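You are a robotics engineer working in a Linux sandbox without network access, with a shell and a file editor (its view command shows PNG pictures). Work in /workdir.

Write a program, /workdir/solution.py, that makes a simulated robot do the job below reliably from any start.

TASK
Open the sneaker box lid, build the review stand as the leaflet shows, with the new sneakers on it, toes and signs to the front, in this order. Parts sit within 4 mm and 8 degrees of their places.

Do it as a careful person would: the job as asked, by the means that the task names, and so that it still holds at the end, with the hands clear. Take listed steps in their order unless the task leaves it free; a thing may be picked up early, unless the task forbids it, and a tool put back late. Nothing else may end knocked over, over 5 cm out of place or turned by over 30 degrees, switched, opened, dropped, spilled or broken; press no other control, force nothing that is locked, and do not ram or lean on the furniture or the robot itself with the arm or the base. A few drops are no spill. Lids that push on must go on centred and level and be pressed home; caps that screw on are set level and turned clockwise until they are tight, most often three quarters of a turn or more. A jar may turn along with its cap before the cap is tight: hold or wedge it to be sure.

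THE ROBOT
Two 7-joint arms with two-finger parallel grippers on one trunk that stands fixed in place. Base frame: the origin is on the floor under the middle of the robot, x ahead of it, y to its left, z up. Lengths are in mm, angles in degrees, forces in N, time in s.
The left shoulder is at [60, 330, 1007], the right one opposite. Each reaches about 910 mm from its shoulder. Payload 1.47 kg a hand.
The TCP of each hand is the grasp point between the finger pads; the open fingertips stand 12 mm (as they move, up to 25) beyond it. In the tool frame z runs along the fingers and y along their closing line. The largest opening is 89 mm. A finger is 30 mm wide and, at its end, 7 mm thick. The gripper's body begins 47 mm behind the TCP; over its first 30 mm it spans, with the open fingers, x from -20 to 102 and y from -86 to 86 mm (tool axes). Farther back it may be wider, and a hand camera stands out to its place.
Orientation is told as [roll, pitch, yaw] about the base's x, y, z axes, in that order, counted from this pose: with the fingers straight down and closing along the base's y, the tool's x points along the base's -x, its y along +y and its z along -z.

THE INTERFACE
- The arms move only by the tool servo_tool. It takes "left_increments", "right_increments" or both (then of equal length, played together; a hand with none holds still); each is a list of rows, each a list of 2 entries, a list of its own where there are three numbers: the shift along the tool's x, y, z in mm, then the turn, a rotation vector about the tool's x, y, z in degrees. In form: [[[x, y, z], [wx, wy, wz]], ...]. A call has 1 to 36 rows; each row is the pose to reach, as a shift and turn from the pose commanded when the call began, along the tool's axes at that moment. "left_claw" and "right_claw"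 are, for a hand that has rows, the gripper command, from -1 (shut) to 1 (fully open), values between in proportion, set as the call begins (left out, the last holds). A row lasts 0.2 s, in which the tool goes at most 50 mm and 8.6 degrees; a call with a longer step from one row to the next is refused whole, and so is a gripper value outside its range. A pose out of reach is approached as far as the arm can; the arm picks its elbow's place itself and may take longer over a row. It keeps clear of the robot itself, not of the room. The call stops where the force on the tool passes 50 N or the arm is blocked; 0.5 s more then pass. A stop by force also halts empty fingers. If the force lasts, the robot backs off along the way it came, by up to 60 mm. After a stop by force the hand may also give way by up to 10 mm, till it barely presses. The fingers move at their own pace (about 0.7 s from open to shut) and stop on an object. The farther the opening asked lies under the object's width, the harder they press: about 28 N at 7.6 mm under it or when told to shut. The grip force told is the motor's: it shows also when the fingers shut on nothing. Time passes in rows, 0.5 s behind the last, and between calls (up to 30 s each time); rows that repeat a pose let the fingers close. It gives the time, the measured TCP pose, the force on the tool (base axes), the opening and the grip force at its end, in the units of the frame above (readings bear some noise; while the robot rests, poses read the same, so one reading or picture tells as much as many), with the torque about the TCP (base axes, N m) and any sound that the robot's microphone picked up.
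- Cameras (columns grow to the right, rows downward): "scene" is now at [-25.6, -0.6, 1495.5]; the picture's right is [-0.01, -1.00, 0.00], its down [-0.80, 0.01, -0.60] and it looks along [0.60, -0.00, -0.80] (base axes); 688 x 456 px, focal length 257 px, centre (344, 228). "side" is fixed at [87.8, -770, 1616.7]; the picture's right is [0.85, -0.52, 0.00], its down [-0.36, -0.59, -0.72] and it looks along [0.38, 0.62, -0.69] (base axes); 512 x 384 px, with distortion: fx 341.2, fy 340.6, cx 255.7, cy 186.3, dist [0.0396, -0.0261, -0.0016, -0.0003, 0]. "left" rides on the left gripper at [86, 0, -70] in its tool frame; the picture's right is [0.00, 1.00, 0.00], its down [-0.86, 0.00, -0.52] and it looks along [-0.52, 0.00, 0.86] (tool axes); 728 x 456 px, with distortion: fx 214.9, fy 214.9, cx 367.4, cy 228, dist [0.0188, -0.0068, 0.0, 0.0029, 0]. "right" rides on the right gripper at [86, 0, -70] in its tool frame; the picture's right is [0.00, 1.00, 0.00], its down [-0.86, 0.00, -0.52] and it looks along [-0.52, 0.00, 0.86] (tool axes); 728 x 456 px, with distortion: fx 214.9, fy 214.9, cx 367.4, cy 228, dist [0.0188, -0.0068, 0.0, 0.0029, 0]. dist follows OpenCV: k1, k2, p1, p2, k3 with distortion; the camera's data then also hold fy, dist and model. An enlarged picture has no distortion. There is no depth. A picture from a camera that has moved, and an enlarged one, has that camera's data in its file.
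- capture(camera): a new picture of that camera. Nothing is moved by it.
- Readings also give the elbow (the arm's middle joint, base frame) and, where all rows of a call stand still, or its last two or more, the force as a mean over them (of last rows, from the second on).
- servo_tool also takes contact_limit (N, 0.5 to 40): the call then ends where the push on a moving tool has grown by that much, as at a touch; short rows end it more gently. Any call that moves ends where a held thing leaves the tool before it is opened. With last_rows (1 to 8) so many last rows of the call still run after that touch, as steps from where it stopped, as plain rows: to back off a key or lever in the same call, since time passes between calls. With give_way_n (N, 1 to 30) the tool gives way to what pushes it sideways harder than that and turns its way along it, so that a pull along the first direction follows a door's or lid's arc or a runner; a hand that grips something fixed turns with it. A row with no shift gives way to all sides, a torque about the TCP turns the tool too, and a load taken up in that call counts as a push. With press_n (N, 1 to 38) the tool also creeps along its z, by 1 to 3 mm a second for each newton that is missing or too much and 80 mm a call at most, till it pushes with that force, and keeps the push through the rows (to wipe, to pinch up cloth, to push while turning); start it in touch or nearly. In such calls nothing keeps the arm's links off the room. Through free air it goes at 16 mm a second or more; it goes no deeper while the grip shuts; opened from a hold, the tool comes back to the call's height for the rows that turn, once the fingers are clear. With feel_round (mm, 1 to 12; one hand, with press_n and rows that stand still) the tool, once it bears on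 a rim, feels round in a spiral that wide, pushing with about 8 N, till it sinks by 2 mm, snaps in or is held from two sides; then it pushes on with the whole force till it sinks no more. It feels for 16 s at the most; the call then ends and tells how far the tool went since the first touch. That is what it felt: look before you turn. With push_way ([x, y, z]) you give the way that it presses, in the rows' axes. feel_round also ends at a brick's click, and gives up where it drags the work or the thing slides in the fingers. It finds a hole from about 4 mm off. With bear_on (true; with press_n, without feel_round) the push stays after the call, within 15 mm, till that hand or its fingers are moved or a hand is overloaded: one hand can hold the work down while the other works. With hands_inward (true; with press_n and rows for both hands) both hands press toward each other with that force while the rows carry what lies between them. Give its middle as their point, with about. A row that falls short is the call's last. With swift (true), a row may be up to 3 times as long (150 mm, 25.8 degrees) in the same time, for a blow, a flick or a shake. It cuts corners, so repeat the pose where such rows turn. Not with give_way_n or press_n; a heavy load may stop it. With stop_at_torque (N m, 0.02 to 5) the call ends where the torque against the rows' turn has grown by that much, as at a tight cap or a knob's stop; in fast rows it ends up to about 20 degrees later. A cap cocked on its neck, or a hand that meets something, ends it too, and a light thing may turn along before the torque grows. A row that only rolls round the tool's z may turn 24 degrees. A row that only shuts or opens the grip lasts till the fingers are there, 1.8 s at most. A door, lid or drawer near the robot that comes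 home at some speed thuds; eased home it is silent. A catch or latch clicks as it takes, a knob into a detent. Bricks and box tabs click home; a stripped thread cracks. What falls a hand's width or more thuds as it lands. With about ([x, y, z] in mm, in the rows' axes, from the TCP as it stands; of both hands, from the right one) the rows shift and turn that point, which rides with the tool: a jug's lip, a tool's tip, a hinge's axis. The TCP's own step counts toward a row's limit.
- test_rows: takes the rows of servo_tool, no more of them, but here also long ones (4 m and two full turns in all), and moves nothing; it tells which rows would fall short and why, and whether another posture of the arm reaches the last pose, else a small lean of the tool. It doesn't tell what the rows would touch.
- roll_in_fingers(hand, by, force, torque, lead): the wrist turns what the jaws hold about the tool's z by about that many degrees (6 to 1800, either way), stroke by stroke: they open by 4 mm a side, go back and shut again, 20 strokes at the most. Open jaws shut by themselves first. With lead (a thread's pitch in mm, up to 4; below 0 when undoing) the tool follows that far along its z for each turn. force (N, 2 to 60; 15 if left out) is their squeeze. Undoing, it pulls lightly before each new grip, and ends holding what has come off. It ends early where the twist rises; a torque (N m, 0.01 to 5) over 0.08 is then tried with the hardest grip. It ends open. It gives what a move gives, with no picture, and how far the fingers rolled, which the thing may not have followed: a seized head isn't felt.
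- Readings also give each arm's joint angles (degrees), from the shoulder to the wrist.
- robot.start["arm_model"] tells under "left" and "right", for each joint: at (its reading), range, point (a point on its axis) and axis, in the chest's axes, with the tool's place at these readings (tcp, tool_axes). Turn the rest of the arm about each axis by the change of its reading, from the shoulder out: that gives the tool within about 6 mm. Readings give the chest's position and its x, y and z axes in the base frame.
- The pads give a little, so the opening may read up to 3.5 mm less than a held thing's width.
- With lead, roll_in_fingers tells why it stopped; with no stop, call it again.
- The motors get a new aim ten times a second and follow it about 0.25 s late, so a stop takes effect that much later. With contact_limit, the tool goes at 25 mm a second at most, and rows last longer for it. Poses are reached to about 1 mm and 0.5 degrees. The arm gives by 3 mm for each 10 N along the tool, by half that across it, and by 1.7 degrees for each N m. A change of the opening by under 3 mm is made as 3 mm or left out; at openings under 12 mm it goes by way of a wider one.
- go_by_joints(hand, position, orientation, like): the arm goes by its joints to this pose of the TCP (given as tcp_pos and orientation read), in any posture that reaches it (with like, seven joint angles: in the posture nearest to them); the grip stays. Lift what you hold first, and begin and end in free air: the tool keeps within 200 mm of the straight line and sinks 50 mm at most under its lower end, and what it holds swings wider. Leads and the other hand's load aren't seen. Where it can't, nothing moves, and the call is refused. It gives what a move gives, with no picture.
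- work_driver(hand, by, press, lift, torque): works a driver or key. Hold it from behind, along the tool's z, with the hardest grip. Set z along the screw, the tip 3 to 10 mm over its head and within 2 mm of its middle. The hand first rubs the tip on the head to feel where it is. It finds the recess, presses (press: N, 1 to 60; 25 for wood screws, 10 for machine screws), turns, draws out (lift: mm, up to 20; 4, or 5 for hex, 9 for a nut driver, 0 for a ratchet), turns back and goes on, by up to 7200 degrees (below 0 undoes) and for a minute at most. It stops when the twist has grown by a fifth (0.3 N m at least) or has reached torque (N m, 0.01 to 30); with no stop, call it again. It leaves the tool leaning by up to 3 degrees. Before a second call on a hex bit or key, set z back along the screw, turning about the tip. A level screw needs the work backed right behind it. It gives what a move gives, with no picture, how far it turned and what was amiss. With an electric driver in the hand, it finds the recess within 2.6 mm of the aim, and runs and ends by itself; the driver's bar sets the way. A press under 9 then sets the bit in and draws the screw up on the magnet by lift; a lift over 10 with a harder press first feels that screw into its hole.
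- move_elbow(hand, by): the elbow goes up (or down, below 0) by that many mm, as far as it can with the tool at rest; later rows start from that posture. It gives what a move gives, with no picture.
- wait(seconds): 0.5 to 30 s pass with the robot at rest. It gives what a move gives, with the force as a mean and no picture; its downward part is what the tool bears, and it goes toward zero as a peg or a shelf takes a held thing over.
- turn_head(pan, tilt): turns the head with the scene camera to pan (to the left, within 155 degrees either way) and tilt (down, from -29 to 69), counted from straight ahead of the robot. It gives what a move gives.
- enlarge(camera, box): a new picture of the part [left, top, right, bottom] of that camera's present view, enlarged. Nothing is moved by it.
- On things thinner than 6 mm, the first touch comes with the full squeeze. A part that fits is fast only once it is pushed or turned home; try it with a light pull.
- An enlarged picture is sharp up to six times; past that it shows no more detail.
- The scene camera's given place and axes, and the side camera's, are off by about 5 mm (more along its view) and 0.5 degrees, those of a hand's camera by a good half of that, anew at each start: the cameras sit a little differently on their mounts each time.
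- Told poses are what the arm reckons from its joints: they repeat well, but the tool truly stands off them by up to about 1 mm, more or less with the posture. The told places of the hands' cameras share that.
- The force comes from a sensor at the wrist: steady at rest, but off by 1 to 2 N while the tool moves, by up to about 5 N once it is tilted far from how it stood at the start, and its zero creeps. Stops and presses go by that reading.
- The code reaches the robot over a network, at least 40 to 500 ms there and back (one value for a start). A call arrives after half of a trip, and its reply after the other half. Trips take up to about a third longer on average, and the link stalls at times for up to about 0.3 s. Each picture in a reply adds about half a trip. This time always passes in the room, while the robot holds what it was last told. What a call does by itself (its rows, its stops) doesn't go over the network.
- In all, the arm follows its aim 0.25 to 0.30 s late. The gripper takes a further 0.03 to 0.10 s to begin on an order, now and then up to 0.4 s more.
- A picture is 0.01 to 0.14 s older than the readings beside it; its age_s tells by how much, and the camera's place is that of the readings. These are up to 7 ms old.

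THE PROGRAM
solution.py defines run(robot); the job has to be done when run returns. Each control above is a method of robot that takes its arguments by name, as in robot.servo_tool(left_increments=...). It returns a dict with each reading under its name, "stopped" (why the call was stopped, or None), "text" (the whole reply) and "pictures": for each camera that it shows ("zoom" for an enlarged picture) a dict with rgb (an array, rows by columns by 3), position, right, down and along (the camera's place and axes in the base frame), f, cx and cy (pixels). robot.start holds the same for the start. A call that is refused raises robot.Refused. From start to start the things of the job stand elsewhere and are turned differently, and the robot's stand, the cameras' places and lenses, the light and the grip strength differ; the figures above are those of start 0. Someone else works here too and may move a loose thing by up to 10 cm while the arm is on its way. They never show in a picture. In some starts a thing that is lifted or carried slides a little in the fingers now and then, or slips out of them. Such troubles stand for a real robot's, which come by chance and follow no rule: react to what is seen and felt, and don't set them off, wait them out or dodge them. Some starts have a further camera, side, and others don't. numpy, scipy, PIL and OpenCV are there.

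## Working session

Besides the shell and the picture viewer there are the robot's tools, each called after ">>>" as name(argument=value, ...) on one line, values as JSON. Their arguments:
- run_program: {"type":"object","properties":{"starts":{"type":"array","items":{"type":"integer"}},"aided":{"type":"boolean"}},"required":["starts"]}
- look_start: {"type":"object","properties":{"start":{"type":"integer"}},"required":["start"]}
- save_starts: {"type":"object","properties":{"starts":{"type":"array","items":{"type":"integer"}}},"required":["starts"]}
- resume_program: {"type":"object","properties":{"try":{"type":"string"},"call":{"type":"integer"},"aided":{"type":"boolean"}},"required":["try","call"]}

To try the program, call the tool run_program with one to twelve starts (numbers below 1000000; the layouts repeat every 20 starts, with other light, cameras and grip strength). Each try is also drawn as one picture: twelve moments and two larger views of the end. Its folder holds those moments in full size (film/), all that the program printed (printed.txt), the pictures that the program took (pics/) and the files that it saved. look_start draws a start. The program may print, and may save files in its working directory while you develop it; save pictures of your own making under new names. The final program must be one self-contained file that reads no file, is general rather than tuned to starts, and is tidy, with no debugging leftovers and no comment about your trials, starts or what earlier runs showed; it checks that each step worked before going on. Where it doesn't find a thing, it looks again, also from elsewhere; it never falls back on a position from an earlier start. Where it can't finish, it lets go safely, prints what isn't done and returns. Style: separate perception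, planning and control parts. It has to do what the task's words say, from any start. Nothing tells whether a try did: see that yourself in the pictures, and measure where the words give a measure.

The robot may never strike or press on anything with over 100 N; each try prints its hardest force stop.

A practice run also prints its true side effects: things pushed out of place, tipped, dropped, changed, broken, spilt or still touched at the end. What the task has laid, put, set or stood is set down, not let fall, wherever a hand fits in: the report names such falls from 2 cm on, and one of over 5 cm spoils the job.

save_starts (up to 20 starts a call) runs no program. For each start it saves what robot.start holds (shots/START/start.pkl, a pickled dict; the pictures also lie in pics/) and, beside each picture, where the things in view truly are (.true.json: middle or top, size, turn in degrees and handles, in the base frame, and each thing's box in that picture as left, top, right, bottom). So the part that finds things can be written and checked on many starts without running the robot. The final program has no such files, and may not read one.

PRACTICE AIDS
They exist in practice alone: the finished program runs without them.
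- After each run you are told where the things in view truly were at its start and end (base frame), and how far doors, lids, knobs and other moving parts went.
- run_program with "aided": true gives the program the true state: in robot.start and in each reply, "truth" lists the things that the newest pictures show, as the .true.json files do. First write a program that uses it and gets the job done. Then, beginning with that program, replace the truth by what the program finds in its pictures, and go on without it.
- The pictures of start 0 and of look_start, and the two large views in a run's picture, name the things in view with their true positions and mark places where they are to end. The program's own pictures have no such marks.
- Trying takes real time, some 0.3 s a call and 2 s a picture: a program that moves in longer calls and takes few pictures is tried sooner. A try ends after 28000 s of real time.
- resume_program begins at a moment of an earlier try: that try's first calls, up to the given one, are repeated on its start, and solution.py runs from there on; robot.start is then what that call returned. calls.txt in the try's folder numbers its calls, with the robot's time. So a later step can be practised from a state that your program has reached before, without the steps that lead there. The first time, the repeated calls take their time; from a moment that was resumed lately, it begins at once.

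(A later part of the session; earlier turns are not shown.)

```bash
cd /workdir && cat src/b_models.py
```

```text
# ======================================================================================
# Models: the hand, the fixtures and the parts
# ======================================================================================

FULL_GAP = 88.8
CAMERA, SIGHT = np.array([86.0, 0, -70]), ry(-19) @ EZ  # in the tool's frame; the sight passes the fingers


def fingertip(gap):
    """How far beyond the TCP the fingertips stand at this opening."""
    return np.sqrt(55 ** 2 - (gap / 2 - 9) ** 2) - 30.04


@functools.cache
def hand_shape(gap):
    """The gripper with its camera and wrist, in the tool's frame; the fingers come first."""
    inner, tip = gap / 2, fingertip(gap)
    swing = np.radians(40.15) - np.arcsin((inner - 9) / 55)
    knuckle = (35 + 51 * np.cos(swing) - 20 * np.sin(swing), -91 + 51 * np.sin(swing) + 20 * np.cos(swing))
    finger = [(inner, tip), (inner + 7, tip), (inner + 13, tip - 9), (inner + 15, tip - 47), (inner, tip - 42)]
    links = [(inner + 2, tip - 45), (inner + 15, tip - 42), (inner + 32, tip - 58), knuckle, (40, -98), (10, -78)]
    solids = [Solid([(x, side * y, z) for y, z in outline for x in (-half, half)])
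              for outline, half in ((finger, 15.5), (links, 9)) for side in (1, -1)]
    bracket = np.vstack([grid((30, 44), (-7, 7), (-128, -116)), grid((80, 95), (-7, 7), (-95, -85))])
    solids += [stack((21, 35, -45), (22, 49, -55), (36, 50, -134), (40, 40, -160)),
               block((-54, -30), (-16, 16), (-117, -77)), block((73, 108), (-13, 13), (-97, -60)),
               Solid(bracket), Solid(rounded(45, 45, 44, -150) + rounded(45, 45, 44, -290))]
    return Shape(solids, lines=[])


@functools.cache
def hand_points(gap):
    solids = hand_shape(gap).solids
    return np.vstack([solid.surface(step) for solid, step in zip(solids, [7, 7] + [12] * 6 + [18])])


OUTLOOKS = np.array([rz(137.5 * k) @ ry(np.degrees(np.arccos(1 - (k + 0.5) / 100))) @ EZ for k in range(200)], np.float32)


class Grip:
    """A way to hold a part: a point between the pads, the closing line, the width there, how far
    behind the fingertips the point may lie, and how much this grip is disliked. A grip that
    reaches into a hollow has one way in, given as a turn about the closing line."""

    def __init__(self, point, axis, width, depths, dislike=0.0, way_in=None):
        self.point, self.axis = np.array(point, float), np.array(axis, float)
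        self.width, self.depths, self.dislike, self.way_in = width, depths, dislike, way_in


class Kind:
    """A sort of thing. Twins are poses that are the same to the job; likes have the same outline
    but show the ink, a patch of print, elsewhere. Patches tell which colours lie within which bodies."""

    def __init__(self, name, shape, colours=(), twins=(), grips=(), likes=(), ink=None, patches=()):
        self.name, self.shape, self.colours, self.grips, self.ink = name, shape, colours, grips, ink
        self.patches = patches or [(colours, shape)]
        self.twins, self.likes = [np.eye(4), *twins], [np.eye(4), *likes]

    def skin(self):
        step = max(8, self.shape.radius / 12)
        points = np.vstack([self.shape.corners] + [solid.surface(step) for solid in self.shape.solids])
        return points[np.unique(np.round(2 * points / step), axis=0, return_index=True)[1]]

    def steady(self):
        """The ways that it lies safely on a level top, as poses over the origin."""
        filling = grid(*(np.linspace(low, high, 42)[1::2] for low, high in zip(self.shape.low, self.shape.high)))
        centre = filling[self.shape.distance(filling) < 0].mean(0)
        hull, ups = Solid(self.shape.corners), []
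        for normal in hull.normals[np.argsort(hull.normals[:, 2])]:
            sideways = np.linalg.svd(normal[None])[2][1:]
            pulls = normal + 0.12 * np.vstack([sideways, -sideways])
            falls = -(hull.normals @ centre + hull.offsets) / np.maximum(pulls @ hull.normals.T, 1e-9)
            known = any((twin[:3, :3] @ up) @ normal < -0.99 for twin in self.twins for up in ups)
            if np.all(hull.normals[falls.argmin(1)] @ normal > 0.999) and not known:
                ups.append(-normal)
        return [self.lying(up) for up in ups]

    def rests(self):
        """The poses in which it may be found, upright first."""
        return [np.eye(4)] + [rest for rest in self.steady if lean(rest) > 1]

    def aspects(self):
        """What shows from each outlook, about the middle: points on lines, their directions, points on faces, their patches."""
        shape, aspects = self.shape, []
        skin = np.vstack([solid.surface(shape.radius / 14) for solid in shape.solids])
        patches = np.argmax([body.distance(skin) < 0.1 for _, body in self.patches] + [np.ones(len(skin))], axis=0)
        for outlook in OUTLOOKS:
            eye = shape.middle + 500 * outlook
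            points, ways = shape.lines_from(eye, 400)
            lengths = np.cumsum(np.linalg.norm(np.cross(ways, outlook), axis=1))
            lines = np.searchsorted(lengths, (np.arange(64) + 0.5) / 64 * lengths[-1])
            nearest = np.argsort(-skin @ outlook)
            cells = np.round(skin[nearest] @ np.linalg.svd(outlook[None])[2][1:].T * 9 / shape.radius)
            faces = nearest[np.unique(cells, axis=0, return_index=True)[1]]
            faces = faces[np.linspace(0, len(faces) - 1, 40).astype(int)]
            aspects.append((points[lines] - shape.middle, ways[lines], 0.92 * (skin[faces] - shape.middle), patches[faces]))
        return [np.array(table, np.float32) for table in zip(*aspects)]

    def lying(self, up):
        if up[2] > 0.999:
            return np.eye(4)
        rotation = Rotation.align_vectors([EZ], [up])[0].as_matrix()
        return pose((*-(rotation @ self.shape.middle)[:2], -(self.shape.corners @ up).min()), rotation)


def pinched(kind, tool, width):
    """Points in the tool's frame, 2 mm apart, where a part lies between the pads; the tool is given in the part's frame."""
    pad = grid(np.arange(-14, 15, 2), [0], fingertip(width) - np.arange(1, 30, 2))
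    return pad[kind.shape.distance(apply(tool, pad)) < 0]


class Thing:
    """A thing in its pose, with the things that move along with it."""

    def __init__(self, kind, frame):
        self.kind, self.frame, self.riders = kind, frame, []

    def move(self, frame):
        change = frame @ inverse(self.frame)
        self.frame = frame
        for rider in self.riders:
            rider.frame = change @ rider.frame

    @property
    def middle(self):
        return apply(self.frame, self.kind.shape.middle)

    @property
    def corners(self):
        return apply(self.frame, self.kind.shape.corners)


def distances(points, things, enough):
    """How far each point is from the nearest thing, up to what is enough."""
    result, low, high = np.full(len(points), float(enough)), points.min(0) - enough, points.max(0) + enough
    for thing in things:
        shape, corners = thing.kind.shape, thing.corners
        if np.all(corners.min(0) < high) and np.all(corners.max(0) > low):
            local = apply(inverse(thing.frame), points)
            near = ((local > shape.low - enough) & (local < shape.high + enough)).all(1)
            if near.any():
                result[near] = np.minimum(result[near], shape.distance(local[near]))
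    return result


def clearance(points, things, enough=25.0):
    return distances(points, things, enough).min()


def bar(name, length, colour, heights):
    ends = stack((6.5, 6.5, 0), (8, 8, 1.5), (8, 8, length - 1.5), (6.5, 6.5, length))
    quarters = [pose(rotation=rz(angle)) for angle in (0, 90, 180, 270)]
    twins = quarters[1:] + [quarter @ pose((0, 0, length), rx(180)) for quarter in quarters]
    grips = [Grip((0, 0, z), axis, 16, (7, 13, 20), dislike) for axis in (EX, EY)
             for height, dislike in heights for z in {height, length - height}]
    return Kind(name, Shape([ends], 2.5 if length < 100 else 4), [colour], twins, grips)


def lips(front, back, outer):
    """The two raised sides of a rest."""
    return [Solid([(x, side * y, z) for xs, ys, z in (((front, back), (outer - 4, outer), 25),
                                                       ((front + 3, back - 3), (outer - 1.6, outer), 33))
                   for x in xs for y in ys]) for side in (1, -1)]


SOCKET = block((-14, 14), (-14, 14), (0, 18))
SOCKET_GRIPS = [Grip((0, 0, z), axis, 28, (7,), 20) for axis in (EX, EY) for z in (-3, 7)]
HALF_TURN = pose(rotation=rz(180))

SHORT_POST = bar("short post", 50, "metal", [(45, 2), (41, 0), (36, 0)])
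LONG_POST = bar("long post", 90, "metal", [(76, 0), (62, 0)])
MAST = bar("mast", 190, "black", [(170, 3), (150, 0), (120, 0)])
PLATE = Kind("score plate", Shape([block((-2.4, 2.4), (-34.8, 34.8), (0, 44))], 2.5),
             ["white"], likes=[HALF_TURN, pose((0, 0, 44), rx(180)), pose((0, 0, 44), ry(180))],
             ink=grid([-2.6], range(-18, 19), range(25, 37, 2)),
             grips=[Grip((0, y, 38), EX, 5, (8, 12), abs(y)) for y in (0, -7, 7)]
             + [Grip((0, 0, z), EY, 70, (6, 11), 15) for z in (36, 22)] + [Grip((0, y, 22), EZ, 44, (6,), 20) for y in (-22, 0, 22)])
TOE_REST = Kind("toe rest", Shape([SOCKET, block((-21, 21), (-52, 52), (18, 25))] + lips(-21, 21, 52)),
                ["white"], [HALF_TURN],
                [Grip((0, 0, 21.5), EX, 42, (7, 12)), *SOCKET_GRIPS] + [Grip((0, y, 21.5), EZ, 7, (4,), 25) for y in (-32, 32)])
HEEL_REST = Kind("heel rest", Shape([SOCKET, block((-24, 23.5), (-40, 40), (18, 25)),
                                     block((23, 28), (-36, 36), (18, 25)), block((27, 30.5), (-36, 36), (21.6, 39))]
                                    + lips(-24, 23.5, 40)),
                 ["red"],
                 grips=[Grip((0, 0, 25), EY, 80, (8, 14)), Grip((3.25, 0, 23), EX, 54.5, (8, 13), 5), *SOCKET_GRIPS])
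SIGN = Kind("title sign", Shape([block((-14, 14), (-14, 14), (0, 17)), block((-4, 4), (-60, 60), (17, 67))]),
            ["yellow"], likes=[HALF_TURN], ink=grid([-4.1], range(-48, 49, 2), range(40, 57, 2)),
            grips=[Grip((0, 0, 52), EX, 8, (10, 18)), *SOCKET_GRIPS] + [Grip((0, y, 42), EZ, 50, (6,), 25) for y in (-38, 38)])

# A right sneaker, toe toward -x. The seams, the collar and the bulk are given for one side.
SOLE = [(124.2, 0, 5), (120.4, -14, 8), (111.5, -25.5, 7), (96.5, -31.3, 5), (22, -31.2, 1), (-10, -34.8, 2),
        (-42, -42.7, 4), (-65, -43.8, 5), (-93.5, -36.3, 12), (-113, -25.7, 14.5), (-121.7, -15, 15.5), (-125, -2, 18),
        (-120, 9.5, 17), (-109.7, 22, 15.5), (-90, 34.3, 10.7), (-67.5, 42.3, 8), (-42.7, 44.3, 6.5), (-9.6, 42, 7),
        (28, 36.3, 3), (65, 32.5, 6), (97, 31.5, 6), (112, 24.5, 7), (120.4, 14, 8), (124.2, 0, 5)]
MUDGUARD = [(73, -30, 42), (38, -27.5, 45.5), (9, -30.2, 42), (-31, -38.4, 32.7), (-57.5, -40, 26.7), (-82.6, -35.3, 26.2),
            (-101.2, -27.4, 36.7), (-112, -16, 43.7), (-114, -3.3, 44.8), (-109.6, 10.4, 41.8), (-98.3, 23.2, 34.6),
            (-81.7, 33.3, 26.4), (-57, 39.4, 27), (-31, 40, 33), (9.5, 35.5, 41.4), (42.5, 31.2, 44.5), (73, 29, 42)]
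SEAMS = [[(-54.7, 0, 63.2), (-54.8, 13, 61.9), (-54.9, 22.2, 56.7), (-7, 22.2, 60.8), (36, 22.5, 66.9)],
         [(-5.6, 23.2, 61), (-20.7, 29.7, 52.6), (-33.2, 23.4, 57.9), (-33.1, 33.1, 47.9), (-20.5, 37, 43.3),
          (0, 30.4, 54.1), (20.3, 34.2, 45.8), (42, 28.8, 56.7), (62.4, 29.6, 48.3), (80.5, 26.8, 57)],
         [(7, 24.5, 61), (20.6, 30, 55.1), (37.7, 24.9, 64.1)], [(115.3, 0, 62.7), (113.9, 6.6, 61.9), (110, 7.1, 71.8)],
         [(120.9, 0, 24.3), (116.8, 13, 25), (108.4, 23, 23.6), (95.2, 27.6, 23.3), (65.2, 29.9, 23.8), (73.6, 28.4, 41),
          (84.7, 24, 62.8)]]
COLLAR = [(109, 0, 80.6), (106.2, 8.8, 78.6), (99, 15.9, 74.4), (88.6, 20.9, 70.1), (75.5, 23.4, 67), (60.8, 23.2, 67.4),
          (48.4, 20.3, 70.9)]
BULK = [(-60, 40, 0), (-10, 33, 0), (25, 30, 0), (110, 20, 0), (-123, 7, 31), (-102, 13, 51), (-78, 15, 58), (-10, 8, 72),
        (24, 8, 79), (50, 24, 72), (74, 28, 68), (100, 20, 76), (113, 7, 83)]
TONGUE = [(26, 19, 66), (42, 19, 66), (33, 17, 87), (42, 15, 90)]


def sneaker(name, foot):
    """A sneaker is held by the wall of its collar or, if it has fallen over, by its body; foot is 1 for the right one."""
    lines = ([np.multiply(line, (1, foot, 1)) for line in (SOLE, MUDGUARD)]
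             + [np.multiply(line, (1, side, 1)) for line in SEAMS for side in (1, -1)])
    hull = np.vstack(lines + [mirrored(BULK)])
    solids = [Solid(hull[(hull[:, 0] > low) & (hull[:, 0] < high)]) for low, high in ((-126, -7), (-21, 39), (20, 126))]
    shape = Shape(solids + [Solid(mirrored(TONGUE))], 4, lines + 2 * [mirrored(COLLAR)], 2.5, [0] * len(lines) + [4.5, -4.5])
    grips = [Grip((x, side * (34.9 - 0.15 * x), z), rz(-5.5 * side) @ rx(5.5 * side) @ EY, 8, (14,), way_in=-tilt)
             for x, z, tilt in ((66, 52, 0), (74, 56, 15), (82, 60, 30), (84, 64, 40)) for side in (1, -1)]
    grips += [Grip((x, 0, 36.5 + 0.09 * x), ry(-5) @ EZ, 73 + 0.18 * x, (2, 6), 30) for x in (-30, -12)]
    grips.append(Grip((32, 2 * foot, 12), EY, 67, (12,), 40))
    patches = [(["purple"], block((-108, -58), (-50, 50), (33, 90))), (["ochre"], block((46, 120), (-50, 50), (62, 90)))]
    patches += [(["purple", "ochre"], block((-58, 62), (23 * side, 50 * side), (44, 90))) for side in (1, -1)]
    return Kind(name, shape, ["purple", "yellow"], grips=grips, patches=patches)


SHOES = (sneaker("right sneaker", 1), sneaker("left sneaker", -1))

BOARD_TOP, BASE_TOP, HOLE_DEPTH, SOCKET_DEPTH, HOLDER_DEPTH = 716, 24, 18, 15, 12
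HOLES = {"short": [(98, 62), (-34, 62)], "long": [(98, -62), (-34, -62)], "mast": [(108, 0)]}
SLOT = (-108, 0)


def base_lines():
    """The outline, and both rims of each opening's chamfer."""
    openings = [(*SLOT, 2.7, 35.2)] + [(*hole, 8.2, 8.2) for holes in HOLES.values() for hole in holes]
    return [rounded(130, 120, 12, BASE_TOP)] + [rectangle(x, y, half_x + wider, half_y + wider, BASE_TOP - 1.5 + wider)
                                                for x, y, half_x, half_y in openings for wider in (0, 1.5)]


BASE = Kind("base", Shape([Solid(rounded(130, 120, 12, 0) + rounded(130, 120, 12, BASE_TOP))], 4, base_lines(), 2),
            ["walnut"])
MAT = Kind("work board", Shape([block((-150, 150), (-450, 450), (-6, 0))], 8, [rectangle(0, 0, 150, 450, 0)]))
RACK_HOLES, HOLDER = [(118, y) for y in range(-390, -189, 50)], (52, -385)
RACK = Kind("rack", Shape([block((100, 136), (-415, -165), (0, 18)), block((40, 64), (-427, -343), (0, 12))], 4,
                          [rectangle(118, -290, 18, 125, 18), rectangle(*HOLDER, 12, 42, 12)]
                          + [rectangle(*hole, 9.4, 9.4, 18) for hole in RACK_HOLES]))
BOARD = Kind("work board", joined([(MAT.shape, np.eye(4)), (RACK.shape, np.eye(4))]), ["grey", "beech"])
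TABLE = Kind("table", Shape([block((-185, 700), (-640, 650), (-46, -6))], lines=[]))
CLUTTER = Kind("what stands behind", Shape([block((355, 700), (-640, 650), (-6, 200))], lines=[]))


def leaflet_outline(half_width, low, high):
    """A rectangle on the leaflet's leaning sheet."""
    corners = [(0, low), (half_width, low), (half_width, high), (0, high)]
    return mirrored([(-98 + 0.5 * up, y, 3 + 0.866 * up) for y, up in corners])


LEAFLET = Kind("leaflet", Shape([Solid(leaflet_outline(211, 0, 302) + mirrored([(-98, 211, 0), (98, 211, 0)]))], 8,
                                [leaflet_outline(211, 0, 302), leaflet_outline(202.5, 6.5, 273)]), ["white"])
BOX = Kind("box", Shape([block((-141.5, 141.5), (-110.5, 110.5), (84, 120)), block((-138, 138), (-105.5, 110.5), (0, 85))], 6),
           ["purple"])
OPEN_BOX = Kind("open box", Shape([block((-138, 138), (-105.5, 110.5), (0, 3))]
                                  + [block((-138, 138), (y, y + 2.5), (0, 119)) for y in (-105.5, 108)]
                                  + [block((x, x + 2.5), (-105.5, 110.5), (0, 119)) for x in (-138, 135.5)], 5,
                                  [rectangle(0, 2.5, 138 - thinner, 108 - thinner, 119) for thinner in (0, 2.5)]))
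HINGE, LID_OPEN, LID_GAP = np.array([0, 110.5, 120]), 165, 75
LID = Kind("lid", Shape([block((-141.5, 141.5), (-221, 0), (-3, 0)), block((-141.5, 141.5), (-221, -218), (-36, 0))]
                        + [block((x, x + 3), (-221, 0), (-36, 0)) for x in (-141.5, 138.5)], 6,
                        [[(141.5, -10, -36), (141.5, -221, -36), (-141.5, -221, -36), (-141.5, -10, -36)]]))

BARS, SOCKETED = (SHORT_POST, LONG_POST, MAST), (HEEL_REST, TOE_REST, SIGN)
HOMES = {PLATE: [HOLDER]} | dict.fromkeys(BARS, RACK_HOLES)
GROUND = (MAT, RACK, TABLE, CLUTTER)
FLOORS = (TABLE, MAT, BASE, OPEN_BOX)
PARTS = {SIGN: 1, HEEL_REST: 2, TOE_REST: 2, PLATE: 1, MAST: 1, LONG_POST: 2, SHORT_POST: 2}


class Step:
    """A picture of the leaflet: a part, its seat on the base, how deep it goes in, and the steps that it sits on.

    The play tells how far the seated part can shift along and turn about the seat's axes.
    """

    def __init__(self, name, kind, spot, height, depth, play, under=()):
        self.name, self.kind, self.seat = name, kind, pose((*spot, height))
        self.depth, self.play, self.under = depth, play, under


def leaflet_steps():
    floor = BASE_TOP - HOLE_DEPTH

    def in_hole(name, kind, spot):
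        return Step(name, kind, spot, floor, HOLE_DEPTH, (0.3, 0.3, 0.1, 0.2, 0.2, 1))

    def on_top(name, kind, post):
        height = floor + post.kind.shape.high[2] - SOCKET_DEPTH
        return Step(name, kind, post.seat[:2, 3], height, SOCKET_DEPTH, (1.5, 1.5, 0.1, 1.5, 1.5, 2), [post])

    posts = [in_hole(f"{end} {kind.name}", kind, hole) for kind, holes in ((SHORT_POST, "short"), (LONG_POST, "long"))
             for end, hole in zip(("rear", "front"), HOLES[holes])]
    heels = [on_top(f"{foot} heel rest", HEEL_REST, post) for foot, post in zip(("right", "left"), posts[0::2])]
    toes = [on_top(f"{foot} toe rest", TOE_REST, post) for foot, post in zip(("right", "left"), posts[1::2])]
    shoes = [Step(kind.name, kind, (-1.2, heel.seat[1, 3]), heel.seat[2, 3] + 25, 14, (8, 8, 0.2, 0.5, 0.5, 5), [heel, toe])
             for kind, heel, toe in zip(SHOES, heels, toes)]
    mast = in_hole("mast", MAST, HOLES["mast"][0])
    return [in_hole("score plate", PLATE, SLOT), *posts, *heels, *toes, *shoes, mast, on_top("title sign", SIGN, mast)]


STEPS = leaflet_steps()
```

```bash
cd /workdir && cat src/c_vision.py; cat dev.py; cat exp/spy.py exp/drop.py; cat lh.sh lg.sh
```

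```text
# ======================================================================================
# Perception: pictures, and the fit of a shape to their edges
# ======================================================================================

COLOURS = {  # least and most of log(red / green), log(blue / green) and log(green)
    "metal": ((-0.05, -0.30, 3.0), (0.24, 0.05, 6.0)),
    "black": ((-0.05, -0.22, 3.0), (0.20, 0.05, 4.5)),
    "grey": ((-0.05, -0.24, 4.5), (0.19, 0.05, 5.3)),
    "white": ((-0.05, -0.24, 4.8), (0.20, 0.05, 6.0)),
    "red": ((0.42, -0.40, 3.0), (2.00, 0.10, 5.3)),
    "yellow": ((-0.05, -2.00, 4.3), (0.50, -0.42, 6.0)),
    "ochre": ((0.20, -2.00, 3.5), (0.50, -0.46, 6.0)),
    "purple": ((0.05, 0.08, 3.0), (0.70, 0.90, 5.4)),
    "beech": ((0.17, -0.62, 4.6), (0.42, -0.30, 5.5)),
    "walnut": ((0.17, -0.38, 4.1), (0.45, -0.10, 5.0)),
}


def likeness(level, colours):
    """How well each pixel matches one of the colours, from 0 to 1."""
    values = np.stack([level[..., 0] - level[..., 1], level[..., 2] - level[..., 1], level[..., 1]], -1)
    matches = [np.exp(-np.sum(((values - np.clip(values, *COLOURS[name])) / [0.06, 0.06, 0.2]) ** 2, -1))
               for name in colours]
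    return np.max(matches, axis=0).astype(np.float32) if colours else np.ones(level.shape[:-1], np.float32)


class View:
    """An undistorted picture with the place of its camera."""

    def __init__(self, picture, camera, mounts):
        self.camera, self.mounts = camera, mounts
        self.rgb = picture["rgb"]
        self.focal, self.centre = picture["f"], np.array([picture["cx"], picture["cy"]])
        self.size = np.array(self.rgb.shape[1::-1])
        axes = Rotation.from_matrix(np.c_[picture["right"], picture["down"], picture["along"]]).as_matrix()
        self.told = pose(picture["position"], axes)
        self.level = cv2.GaussianBlur(np.log(self.rgb.astype(np.float32) + 20), (0, 0), 0.9)
        self.own = []

    @property
    def frame(self):
        return self.told @ self.mounts.get(self.camera, np.eye(4))

    @property
    def eye(self):
        return self.frame[:3, 3]

    def project(self, points):
        frame = self.frame
        local = (points - frame[:3, 3]) @ frame[:3, :3]
        return self.centre + self.focal * local[..., :2] / np.maximum(local[..., 2:], 1.0)

    def in_front(self, corners):
        """Points that span the part of a convex body that lies in front of the camera."""
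        depths = (corners - self.eye) @ self.frame[:3, 2] - 20
        ahead, behind = (index.ravel() for index in np.meshgrid(np.flatnonzero(depths > 0), np.flatnonzero(depths <= 0)))
        shares = depths[ahead] / (depths[ahead] - depths[behind])
        return np.vstack([corners[depths > 0], corners[ahead] + shares[:, None] * (corners[behind] - corners[ahead])])

    def scale(self, point):
        """Pixels to a millimetre at this point."""
        return self.focal / max((point - self.eye) @ self.frame[:3, 2], 1.0)

    def shows(self, points, screens=(), margin=1.0):
        """Which points lie in the picture and are hidden neither by the screens nor by the robot."""
        pixels = self.project(points)
        shown = np.all((pixels > 3) & (pixels < self.size - 4), axis=-1)
        for shape, frame in itertools.chain(screens, self.own):
            if shown.any():
                back = inverse(frame)
                shown[shown] = ~shape.blocks(apply(back, self.eye), apply(back, points[shown]), margin)
        return shown

    def read(self, image, pixels):
        pixels = np.asarray(pixels, np.float32)
        return cv2.remap(image, pixels[..., 0], pixels[..., 1], cv2.INTER_LINEAR, borderMode=cv2.BORDER_REPLICATE)


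class Trace:
    """The edges that one view shows near the lines of a thing; those beside its colour count most."""

    FAINT = 0.012

    def __init__(self, view, kind, frame, screens, reach):
        self.view, self.colours, self.scale = view, kind.colours, view.scale(apply(frame, kind.shape.middle))
        points, ways = kind.shape.lines_from(apply(inverse(frame), view.eye))
        pixels = view.project(apply(frame, points))
        runs = view.project(apply(frame, points + ways)) - pixels
        keep = view.shows(apply(frame, points), screens) & (np.linalg.norm(runs, axis=1) > 0.25 * self.scale)
        self.points, self.pixels, self.axes = points[keep], pixels[keep], np.abs(ways[keep]).argmax(1)
        self.normals = unit(runs[keep])[:, ::-1] * [1, -1]
        self.offsets = self.strengths = np.zeros((0, 1))
        if keep.any():
            self.find_edges(unit(runs[keep]), int(min(reach * self.scale + 4, 70)))

    def find_edges(self, ways, span):
        steps = np.arange(-span - 2, span + 3)
        lines = self.pixels[:, None] + steps[None, :, None] * self.normals[:, None]
        spread = np.clip(0.6 * self.scale, 1, 2.5)
        rows = [self.view.read(self.view.level, lines + k * spread * ways[:, None]) for k in (-2, -1, 0, 1, 2)]
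        profile = np.mean(rows, axis=0)
        across = np.linalg.norm(profile[:, 2:] - profile[:, :-2], axis=-1) / 2
        lengthwise = np.linalg.norm(rows[3] - rows[1], axis=-1)[:, 2:-2] / (2 * spread)
        before, here, after = across[:, :-2], across[:, 1:-1], across[:, 2:]
        peak = (here > before) & (here >= after) & (here > 1.5 * lengthwise)
        self.offsets = steps[2:-2] + np.clip((before - after) / np.minimum(2 * (before + after - 2 * here), -1e-9), -1, 1)
        tint = likeness(profile, self.colours)
        self.strengths = (peak * here ** 3 / (here ** 3 + self.FAINT ** 3)
                          * np.minimum(0.25 + np.maximum(tint[:, :-4], tint[:, 4:]), 1))

    def pull(self, frame, width, shift=(0, 0)):
        """For each point: how far off the edge lies, in pixels, and how sure that is."""
        now = np.sum((self.view.project(apply(frame, self.points)) + shift - self.pixels) * self.normals, axis=1)
        misses = self.offsets - now[:, None]
        votes = self.strengths * np.exp(-0.5 * (misses / max(width * self.scale, 0.7)) ** 2)
        total = votes.sum(1)
        return (votes * misses).sum(1) / (total + 1e-9), np.minimum(total, 1)

    def support(self, frame, slack):
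        """For the lines of each direction: how well the view bears them out, if it may be off by the slack, and their weight."""
        groups = [self.axes == axis for axis in set(self.axes)]
        weights = np.sqrt(np.sum(groups, axis=1))
        shifts = np.unique(grid(*[np.linspace(-slack, slack, 7)] * 2), axis=0)
        options = [np.log([sure[group].mean() + 0.06 for group in groups]) - 0.015 * shift @ shift
                   for shift in shifts for sure in [self.pull(frame, 0.8, shift * self.scale)[1]]]
        return np.c_[max(options, key=weights.dot), weights]

    def slopes(self, frame, pivot):
        """How the points move along their normals with the shape's pose and with the camera's mount."""
        camera = self.view.frame
        points = apply(frame, self.points)
        local = (points - camera[:3, 3]) @ camera[:3, :3]
        depth = -np.sum(self.normals * local[:, :2], axis=1) / local[:, 2]
        by_local = np.c_[self.normals, depth] * self.view.focal / local[:, 2:]
        by_point = by_local @ camera[:3, :3].T
        return (np.c_[by_point, np.radians(np.cross(points - pivot, by_point))],
                -np.c_[by_local, np.radians(np.cross(local, by_local))])


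class Fit:
    """A pose, and a score from 0 to 1 that is high only if every view bears out the lines of every direction."""

    def __init__(self, frame, traces, slack=0.0):
        self.frame, self.traces, self.count = frame, traces, sum(len(trace.points) for trace in traces)
        values, weights = np.vstack([trace.support(frame, slack) for trace in traces] + [(np.log(0.2), 1.7)]).T
        self.score = np.exp(np.average(values, weights=weights))

    def loosened(self):
        """The same fit, judged with allowance for cameras that don't quite agree."""
        return Fit(self.frame, self.traces, 2.1)


def best_fit(fits):
    return max(fits, key=lambda fit: fit.score)


def plainer_fit(plain, free):
    """The fit with less freedom, unless the other one is clearly better."""
    return free if free.score > plain.score + 0.07 else plain


TIPPED = (30, 30, 8, 15, 15, 30)
FLAT = (30, 30, 1e-3, 1e-3, 1e-3, 30)
NUDGED = (1.5, 1.5, 1e-3, 1e-3, 1e-3, 0.4)
FIXED = (1e-3,) * 6
MOUNT_SPREAD = {"left": (5.0, 0.4), "right": (5.0, 0.4), "scene": (6.0, 0.6)}
TRUST = {"left": 1.0, "right": 1.0, "scene": 0.5}


def fit_kind(views, kind, frame, screens=(), spread=FLAT, reach=5.0, calibrate=(), basis=None):
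    """Moves a thing until its lines lie on the pictures' edges.

    spread tells how far it may shift along and turn about the axes of the basis, or else about its
    middle; the cameras named in calibrate have their mounts fitted along with it.
    """
    axes = np.kron(np.eye(2), np.eye(3) if basis is None else basis[:3, :3])
    names = list(calibrate)
    stiffness = np.concatenate([spread] + [np.repeat(MOUNT_SPREAD[name], 3) for name in names]) ** -2.0
    moved = np.zeros(len(stiffness))
    mounts = views[0].mounts
    for stage in (reach, max(reach / 2.5, 1.0), 0.8):
        traces = [trace for trace in (Trace(view, kind, frame, screens, 2 * stage) for view in views)
                  if len(trace.points)]
        for width in stage * np.array([0.9, 0.9, 0.7, 0.7, 0.55, 0.55, 0.4, 0.4]):
            pivot = apply(frame, kind.shape.middle) if basis is None else basis[:3, 3]
            matrix, vector = np.diag(stiffness), -stiffness * moved
            for trace in traces:
                misses, weights = trace.pull(frame, width)
                by_pose, by_mount = trace.slopes(frame, pivot)
                slopes = np.hstack([by_pose @ axes] + [by_mount * (name == trace.view.camera) for name in names])
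                weights *= TRUST[trace.view.camera] * min(1.0, 40 / len(weights)) / (0.5 * trace.scale + 0.3) ** 2
                matrix += slopes.T @ (slopes * weights[:, None])
                vector += slopes.T @ (weights * misses)
            step = np.linalg.solve(matrix, vector)
            moved += step
            shift, twist = (axes @ step[:6]).reshape(2, 3)
            frame = shifted(turned(frame, turn(twist), pivot), shift)
            for name, change in zip(names, step[6:].reshape(-1, 6)):
                mounts[name] = mounts.get(name, np.eye(4)) @ pose(change[:3], turn(change[3:]))
    return Fit(frame, traces)


def fit_about(views, kind, frame, screens, shift):
    """The best of fits that start all around a pose, for a large thing whose edges lie among similar ones."""
    starts = [frame @ pose((x, y, 0), rz(angle)) for x, y, angle in grid(*[(-shift, 0, shift)] * 2, (-1.2, 0, 1.2))]
    return best_fit(fit_kind(views, kind, start, screens, reach=4) for start in starts)


def fit_mount(views, kind, screens, spread, starts):
    """Fits the mount of the views' camera along with a thing; each start is a pose of the thing and a mount."""
    camera, mounts, results = views[0].camera, views[0].mounts, {}
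    for (frame, mount), reach in itertools.product(starts, (3, 6)):
        mounts[camera] = mount
        fit = fit_kind(views, kind, frame, screens, spread, reach, [camera])
        results[fit] = mounts[camera]
    mounts[camera] = results[best_fit(results)]
    return best_fit(results)
import glob,pickle,json
SRC=''.join(open(f).read() for f in sorted(glob.glob('/workdir/src/*.py')))
exec(compile(SRC,'/workdir/solution.py','exec'))
np.set_printoptions(precision=2,suppress=True,linewidth=150)
def L(f): return pickle.load(open(f,'rb'))
def draw(view,items,sc=1,gain=None):
    im=view.rgb[...,::-1].copy()
    if gain: im=cv2.convertScaleAbs(im,alpha=gain)
    im=cv2.resize(im,None,fx=sc,fy=sc,interpolation=cv2.INTER_CUBIC)
    for k,(sh,fr) in enumerate(items):
        P=apply(fr,sh.lines_from(apply(inverse(fr),view.eye))[0])
        for u,v in (view.project(P)+.5)*sc-.5:
            if abs(u)<5000 and abs(v)<5000: cv2.circle(im,(int(u*16),int(v*16)),14,[(0,255,0),(255,255,0),(255,0,255)][k%3],-1,cv2.LINE_AA,4)
    return im
def sheet(ims,cols,out='/workdir/pics/m1.png',sc=1):
    h=max(i.shape[0] for i in ims); w=max(i.shape[1] for i in ims)
    M=np.zeros((h*((len(ims)+cols-1)//cols),w*cols,3),np.uint8)
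    for k,i in enumerate(ims): M[k//cols*h:k//cols*h+i.shape[0],k%cols*w:k%cols*w+i.shape[1]]=i
    cv2.imwrite(out,cv2.resize(M,None,fx=sc,fy=sc,interpolation=cv2.INTER_AREA))
def fit_dims(groups,maker,par,free,calibrate=(),stages=(3,2,1.2,.8,.6),viewfree=0.,quiet=False):
    """groups: list of (views, frame); maker(**par)->Shape"""
    par=dict(par); names=list(calibrate); allv=[v for g in groups for v in g[0]]
    for w in stages:
      for it in range(3):
        S=maker(**par); D=[]
        for k in free:
            for e in (1e-3,-1e-3):
                S2=maker(**{**par,k:par[k]+e})
                if len(S2.points)==len(S.points):
                    from scipy.spatial import cKDTree
                    D.append((S2.points[cKDTree(S2.points).query(S.points)[1]]-S.points)/e); break
            else: D.append(0*S.points)
        n=len(free)+6*len(names); N=n+3*len(allv); A=np.eye(N)*1e-2; b=np.zeros(N); sup=[]
        for i,nm in enumerate(names): A[len(free)+6*i:len(free)+6*i+6,len(free)+6*i:len(free)+6*i+6]+=np.diag([.1]*3+[5]*3)
        A[n:,n:]+=np.eye(N-n)*(1/max(viewfree,1e-3)**2); vi=0
        for views,F in groups:
          for v in views:
            vi+=1; Fv=shifted(F,getattr(v,'off',0))
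            t=Trace(v,S,Fv,(),2*w)
            if not len(t.points): continue
            idx=cKDTree(S.points).query(t.points)[1] if free else None
            m,wt=t.pull(Fv,w*.6); bp,bm=t.slopes(Fv,F[:3,3]); J=np.zeros((len(m),N))
            for j,d in enumerate(D): J[:,j]=np.sum(bp[:,:3]*(d[idx]@F[:3,:3].T),1)
            for i,nm in enumerate(names): J[:,len(free)+6*i:len(free)+6*i+6]=bm*(nm==v.camera)
            J[:,n+3*vi-3:n+3*vi]=bp[:,:3]; b[n+3*vi-3:n+3*vi]-=getattr(v,'off',np.zeros(3))/max(viewfree,1e-3)**2
            wt2=wt/(.3*t.scale+.3)**2; A+=J.T@(J*wt2[:,None]); b+=J.T@(wt2*m); sup.append(wt.mean())
        s=np.linalg.solve(A,b)
        for j,k in enumerate(free): par[k]+=s[j]
        for i,nm in enumerate(names):
            c=s[len(free)+6*i:len(free)+6*i+6]; m=allv[0].mounts; m[nm]=m.get(nm,np.eye(4))@pose(c[:3],turn(c[3:]))
        for i,v in enumerate(allv): v.off=getattr(v,'off',0)+s[n+3*i:n+3*i+3]
    if not quiet: print({k:round(float(par[k]),2) for k in free},np.round(sup,2))
    return par
def load_run(folder):
    looks=L(folder+'/looks.pkl'); files=sorted(glob.glob(folder+'/pics/*_zoom.png'),key=lambda f:int(f.split('/')[-1].split('_')[0]))[-len(looks):]
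    for n,f in zip(sorted(looks),files): looks[n]['file']=f
    return looks
def view_of(looks,n,mounts=None):
    d=looks[n]; j=json.load(open(d['file'][:-3]+'json')); j['rgb']=cv2.imread(d['file'])[...,::-1]
    v=View(j,d['camera'],dict(d['mounts']) if mounts is None else mounts); v.number=n
    v.own=[(Shape([Solid(c) for c in cs],lines=[]),f) for cs,f in d['own']]
    return v
def world_at(looks,n):
    w=World()
    for k,f in looks[n]['things']:
        if k: w.add(KIND_OF(k),f)
    return w

def KIND_OF(k): return {'SHOE':SHOES[0],'RSHOE':SHOES[0],'LSHOE':SHOES[1]}.get(k) or globals()[k]
def true_err(truth,name,frame):
    t=[t for t in truth if t['name'].startswith(name)][0]
    return f"ERR{apply(frame,[0,0,44])-t['centre']} yaw {wrap(heading(frame)-t['yaw']-180):.1f} tilt {lean(frame):.1f}/{t['tilt']}"


# ---------------- development only
import pickle,time,traceback
np.set_printoptions(precision=1,suppress=True,linewidth=200)
NAMES={'short stand post':SHORT_POST,'long stand post':LONG_POST,'sign mast':MAST,'score plate':PLATE,'toe rest':TOE_REST,'heel rest':HEEL_REST,'title sign':SIGN,'stand base':BASE,'right trail sneaker':SHOES[0],'left trail sneaker':SHOES[1]}
RSHOE,LSHOE=SHOES
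KINDS={k:v for k,v in globals().items() if isinstance(v,Kind)}; KNAME={v:k for k,v in KINDS.items()}
class Spy: truth=[]; clock=0; calls=0; fit=None; job=None; log=open('log.txt','w'); looks={}
def log(*a): print(f'{Spy.clock:5.0f} #{Spy.calls}',*a,file=Spy.log,flush=True)
def wrapm(cls,name):
    def deco(f):
        old=getattr(cls,name); setattr(cls,name,lambda *a,**k:f(old,*a,**k))
    return deco
def err(kind,frame):
    c=[t for t in Spy.truth if NAMES.get(t['name']) is kind]
    if not c: return ''
    m=apply(frame,[0,0,44] if kind in SHOES else kind.shape.middle); t=min(c,key=lambda t:np.linalg.norm(t['centre']-m))
    period=360/max(1,len([w for w in kind.twins if w[2,2]>.9]))
    dy=(heading(frame)-(t['yaw']+(180 if kind in SHOES else 90))+period/2)%period-period/2
    return f"ERR{m-t['centre']} yaw{dy:.0f} tilt {lean(frame):.1f}/{t['tilt']}"
@wrapm(Link,'call')
def _(old,s,name,**k):
    try: r=old(s,name,**k)
    except Trouble as e: log('   REFUSED',name,str(e)[:200]); raise
    pass; Spy.clock=r.get('clock',Spy.clock); Spy.calls+=1
    if r.get('truth'): Spy.truth=r['truth']
    if name=='test_rows':
        bad=[(q,r[q]) for q in r if 'fall short' in q and r[q]]
        if bad: log('   TEST',str(bad)[:250])
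    elif r.get('stopped') or r.get('sound') or name=='go_by_joints' or any('out of reach' in q for q in r): log('   ',name,str(r.get('stopped'))[:110],r.get('sound') or '',[q for q in r if 'out of reach' in q] or '')
    return r
_fit=fit_kind
def fit_kind(*a,**k): Spy.fit=_fit(*a,**k); return Spy.fit
_best=best_fit
def best_fit(f): Spy.fit=_best(f); return Spy.fit
@wrapm(Eyes,'look')
def _(old,s,*a):
    v=old(s,*a); v.number=Spy.calls
    Spy.looks[Spy.calls]=dict(placed=[(STEPS.index(q),Spy.job.world.things.index(t)) for q,t in Spy.job.placed.items() if t in Spy.job.world.things],camera=v.camera,mounts=dict(s.mounts),own=[([q.corners for q in sh.solids],f) for sh,f in v.own],things=[(KNAME.get(t.kind),t.frame) for t in Spy.job.world.things],truth=Spy.truth,
        hands={h:(H.frame,H.gap,H.hold,H.load and KNAME[H.load.kind]) for h,H in s.hands.items()})
    pickle.dump(Spy.looks,open('looks.pkl','wb')); return v
@wrapm(World,'track')
def _(old,s,views,t,*a,**kw):
    f=t.frame; r=old(s,views,t,*a,**kw); log('  track',t.kind.name,[v.number for v in views],r,f'{Spy.fit.score:.2f} n{Spy.fit.count}',np.array(apart(f,t.frame)),err(t.kind,t.frame)); return r
@wrapm(World,'confirm')
def _(old,s,views,t):
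    f=t.frame; r=old(s,views,t); log('  track',t.kind.name,[v.number for v in views],r,f'{Spy.fit.score:.2f} n{Spy.fit.count}',np.array(apart(f,t.frame)),err(t.kind,t.frame)); return r
@wrapm(World,'tie')
def _(old,s,v,t):
    a=v.project(t.middle); r=old(s,v,t); d=np.linalg.norm(v.project(t.middle)-a)/v.scale(t.middle)
    if not r or d>2.5: log('  tie',v.number,r,f'{Spy.fit.score:.2f} n{Spy.fit.count} by {d:.1f}')
    return r
@wrapm(Planner,'detour')
def _(old,s,*a):
    r=old(s,*a); log('   detour',r and len(r)); return r
@wrapm(World,'fits')
def _(old,s,views,k,*a,**kw):
    r=old(s,views,k,*a,**kw); log('  fits',k.name,[v.number for v in views],[round(float(f.score),2) for f in r[:5]],r[0].frame[:3,3] if r else ''); return r
@wrapm(World,'add')
def _(old,s,k,f):
    log('  add',k.name,f[:3,3],round(heading(f)),err(k,f)); return old(s,k,f)
@wrapm(Scout,'calibrate')
def _(old,s,side):
    r=old(s,side); m=s.eyes.mounts[side]; log('calibrated',side,f'{Spy.fit.score:.2f}',m[:3,3],turn_vector(m),err(BASE,Spy.fit.frame)); return r
@wrapm(Planner,'next_move')
def _(old,s,*a):
    m,d=old(s,*a); log('MOVE',m and (m.thing.kind.name,m.side,round(m.cost),f'HANDOVER at {m.place[:3,3]} w{m.onward.grasp.width}' if m.onward else 'direct' if d else f'stage {m.place[:3,3]}',f'tilt {180-lean(m.thing.frame@m.grasp.tool):.0f}>{180-lean(m.place@m.grasp.tool):.0f} w{m.grasp.width} at {m.thing.middle} margin {s.margin}')); return m,d
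@wrapm(Hand,'pinch')
def _(old,s,near,tool,w):
    try: old(s,near,tool,w)
    finally: log('  pinch',s.gap,s.frame[:3,3]-tool[:3,3],s.reading('joint angles').round())
@wrapm(Hand,'let_down')
def _(old,s,goal,d):
    Spy.goal=goal; Spy.free=s.reading('wrist_force')
    try: r=old(s,goal,d)
    finally: Spy.goal=None
    log('  let_down' if r else '  MISSED',s.frame[:3,3]-goal[:3,3],s.gap); return r
@wrapm(Hand,'sound')
def _(old,s,goal,d):
    r=old(s,goal,d); log('  SOUND',round(r[2,3]-goal[2,3],1)); return r
@wrapm(Hand,'play')
def _(old,s,*a,**k):
    r=old(s,*a,**k)
    if getattr(Spy,'goal',None) is not None and k: log('    down','feel' if 'feel_round' in k else '',s.frame[:3,3]-Spy.goal[:3,3],s.reading('wrist_force')-Spy.free)
    return r
@wrapm(Job,'measure_hold')
def _(old,s,h,views):
    a=h.hold; e=err(h.load.kind,h.frame@a); old(s,h,views); d=h.hold@inverse(a)
    log('  hold',[v.number for v in views],f'{Spy.fit.score:.2f} n{Spy.fit.count}',d[:3,3],turn_vector(d),'was',e,'now',err(h.load.kind,h.frame@h.hold))
@wrapm(Job,'track_step')
def _(old,s,views,step,t):
    r=old(s,views,step,t); d=inverse(s.seat_of(step))@t.frame; log('  seated',step.name,[v.number for v in views],r,f'{Spy.plain[0]:.2f}/{Spy.plain[1]:.2f} n{Spy.fit.count}',d[:3,3],turn_vector(d),err(t.kind,t.frame),Spy.ink[-4:] if t.kind.ink is not None else ''); return r
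@wrapm(Job,'accept')
def _(old,s,step,t):
    r=old(s,step,t)
    if r: log('== placed',step.name)
    return r
@wrapm(Planner,'route')
def _(old,s,side,a,b,*k):
    r=old(s,side,a,b,*k)
    if r is None: log('   NO ROUTE',side,a[:3,3],b[:3,3])
    return r
_plainer=plainer_fit
def plainer_fit(a,b): Spy.plain=(a.score,b.score); Spy.fit=_plainer(a,b); return Spy.fit
_ink=ink_seen; Spy.ink=[]
def ink_seen(*a): Spy.ink.append(round(float(_ink(*a)),2)); return Spy.ink[-1]
for _n in ('hand_over','review','face_front','find_lost','free','open_lid'):
    def _w(old,s,*a,_n=_n): log('TASK',_n); return old(s,*a)
    wrapm(Job,_n)(_w)
@wrapm(Job,'__init__')
def _(old,s,robot): Spy.job=s; Spy.truth=robot.start.get('truth',[]); pickle.dump(dict(robot.start),open('start.pkl','wb')); old(s,robot)
_print=print
def print(*a,**k):
    if 'file' in k: return _print(*a,**k)
    log('==',*a)
    _print(*a)
_run=run
def run(robot):
    try: _run(robot)
    except Exception: log(traceback.format_exc()); raise
    _print('clock',Spy.clock,'calls',Spy.calls,'looks',len(Spy.looks),'cpu',round(time.process_time()))
# ---------------- development only: lets parts fall on purpose, to practise the recovery
DROP={k:0.3 for k in PARTS}|{k:0.65 for k in SHOES}|{PLATE:.4,MAST:.5,SIGN:.5}
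Spy.drops=collections.Counter(); Spy.pending=None; Spy.dice=None
@wrapm(Job,'take')
def _(old,s,move):
    if Spy.dice is None: Spy.dice=np.random.default_rng(int(abs(s.base.frame[0,3])*1000)+SEED)
    Spy.pending=None; h=old(s,move); k=move.thing.kind
    if h and Spy.drops[move.thing]<(2 if k in SHOES else 1) and Spy.dice.random()<DROP[k]: Spy.pending=Spy.dice.uniform(0.05,1); Spy.drops[move.thing]+=1
    return h
@wrapm(Hand,'travel')
def _(old,s,path,gap=None):
    if s.load and Spy.pending is not None:
        n=max(1,int(len(path)*Spy.pending)); Spy.pending=None
        s.play(path[:n]); log('DROP',s.load.kind.name,s.frame[:3,3],n,len(path))
        s.play([s.frame]*2,s.grasp.opening+12 if s.grasp.opening<70 else 88)
    return old(s,path,gap)
@wrapm(World,'fallen_fits')
def _(old,s,views,k,*a):
    r=old(s,views,k,*a); log('  fallen',k.name,[v.number for v in views],[round(float(f.score),2) for f in r[:5]],(apply(r[0].frame,k.shape.middle),r[0].frame[2,:3].round(2).tolist(),err(k,r[0].frame)) if r else ''); return r
SEED=0
# recovery log: lh.sh folder
grep "DROP\|fallen\|==\|MOVE\|TASK [rhf]\|NO ROUTE\|REFUSED\|TEST\|Error\|File\|MISSED\|False\|force on the tool passed\|blocked" $1/log.txt | grep -v "track base\|  tie" | python3 -c "
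import sys,re
L=sys.stdin.read().split('\n')
out=[]
for i,l in enumerate(L):
    if 'MOVE' in l and 'direct' in l and i+1<len(L) and '== placed' in L[i+1] and 'margin 2.5' in l and not (i and 'fallen' in L[i-1]): continue
    if '== placed' in l and out and '== placed' in out[-1]: out[-1]+=','+l.split('placed')[1]; continue
    out.append(re.sub(r' +',' ',l).replace('array','').replace('np.float64','')[:${2:-190}])
print('\n'.join(out))"
# condensed log: lg.sh folder
grep -v "  fits\|  add\|servo_tool stopped in row [0-9]* ([a-z]* hand): \(the force on the tool changed\|it sank\)\|track base.*True 0.[5-9].* \[[0-2]\.\|let_down\|TASK open" $1/log.txt | sed 's/ yaw-\?[01] / /g; s/ tilt [01]\.[0-9]\/[01]//g' | cut -c1-${2:-170}
```

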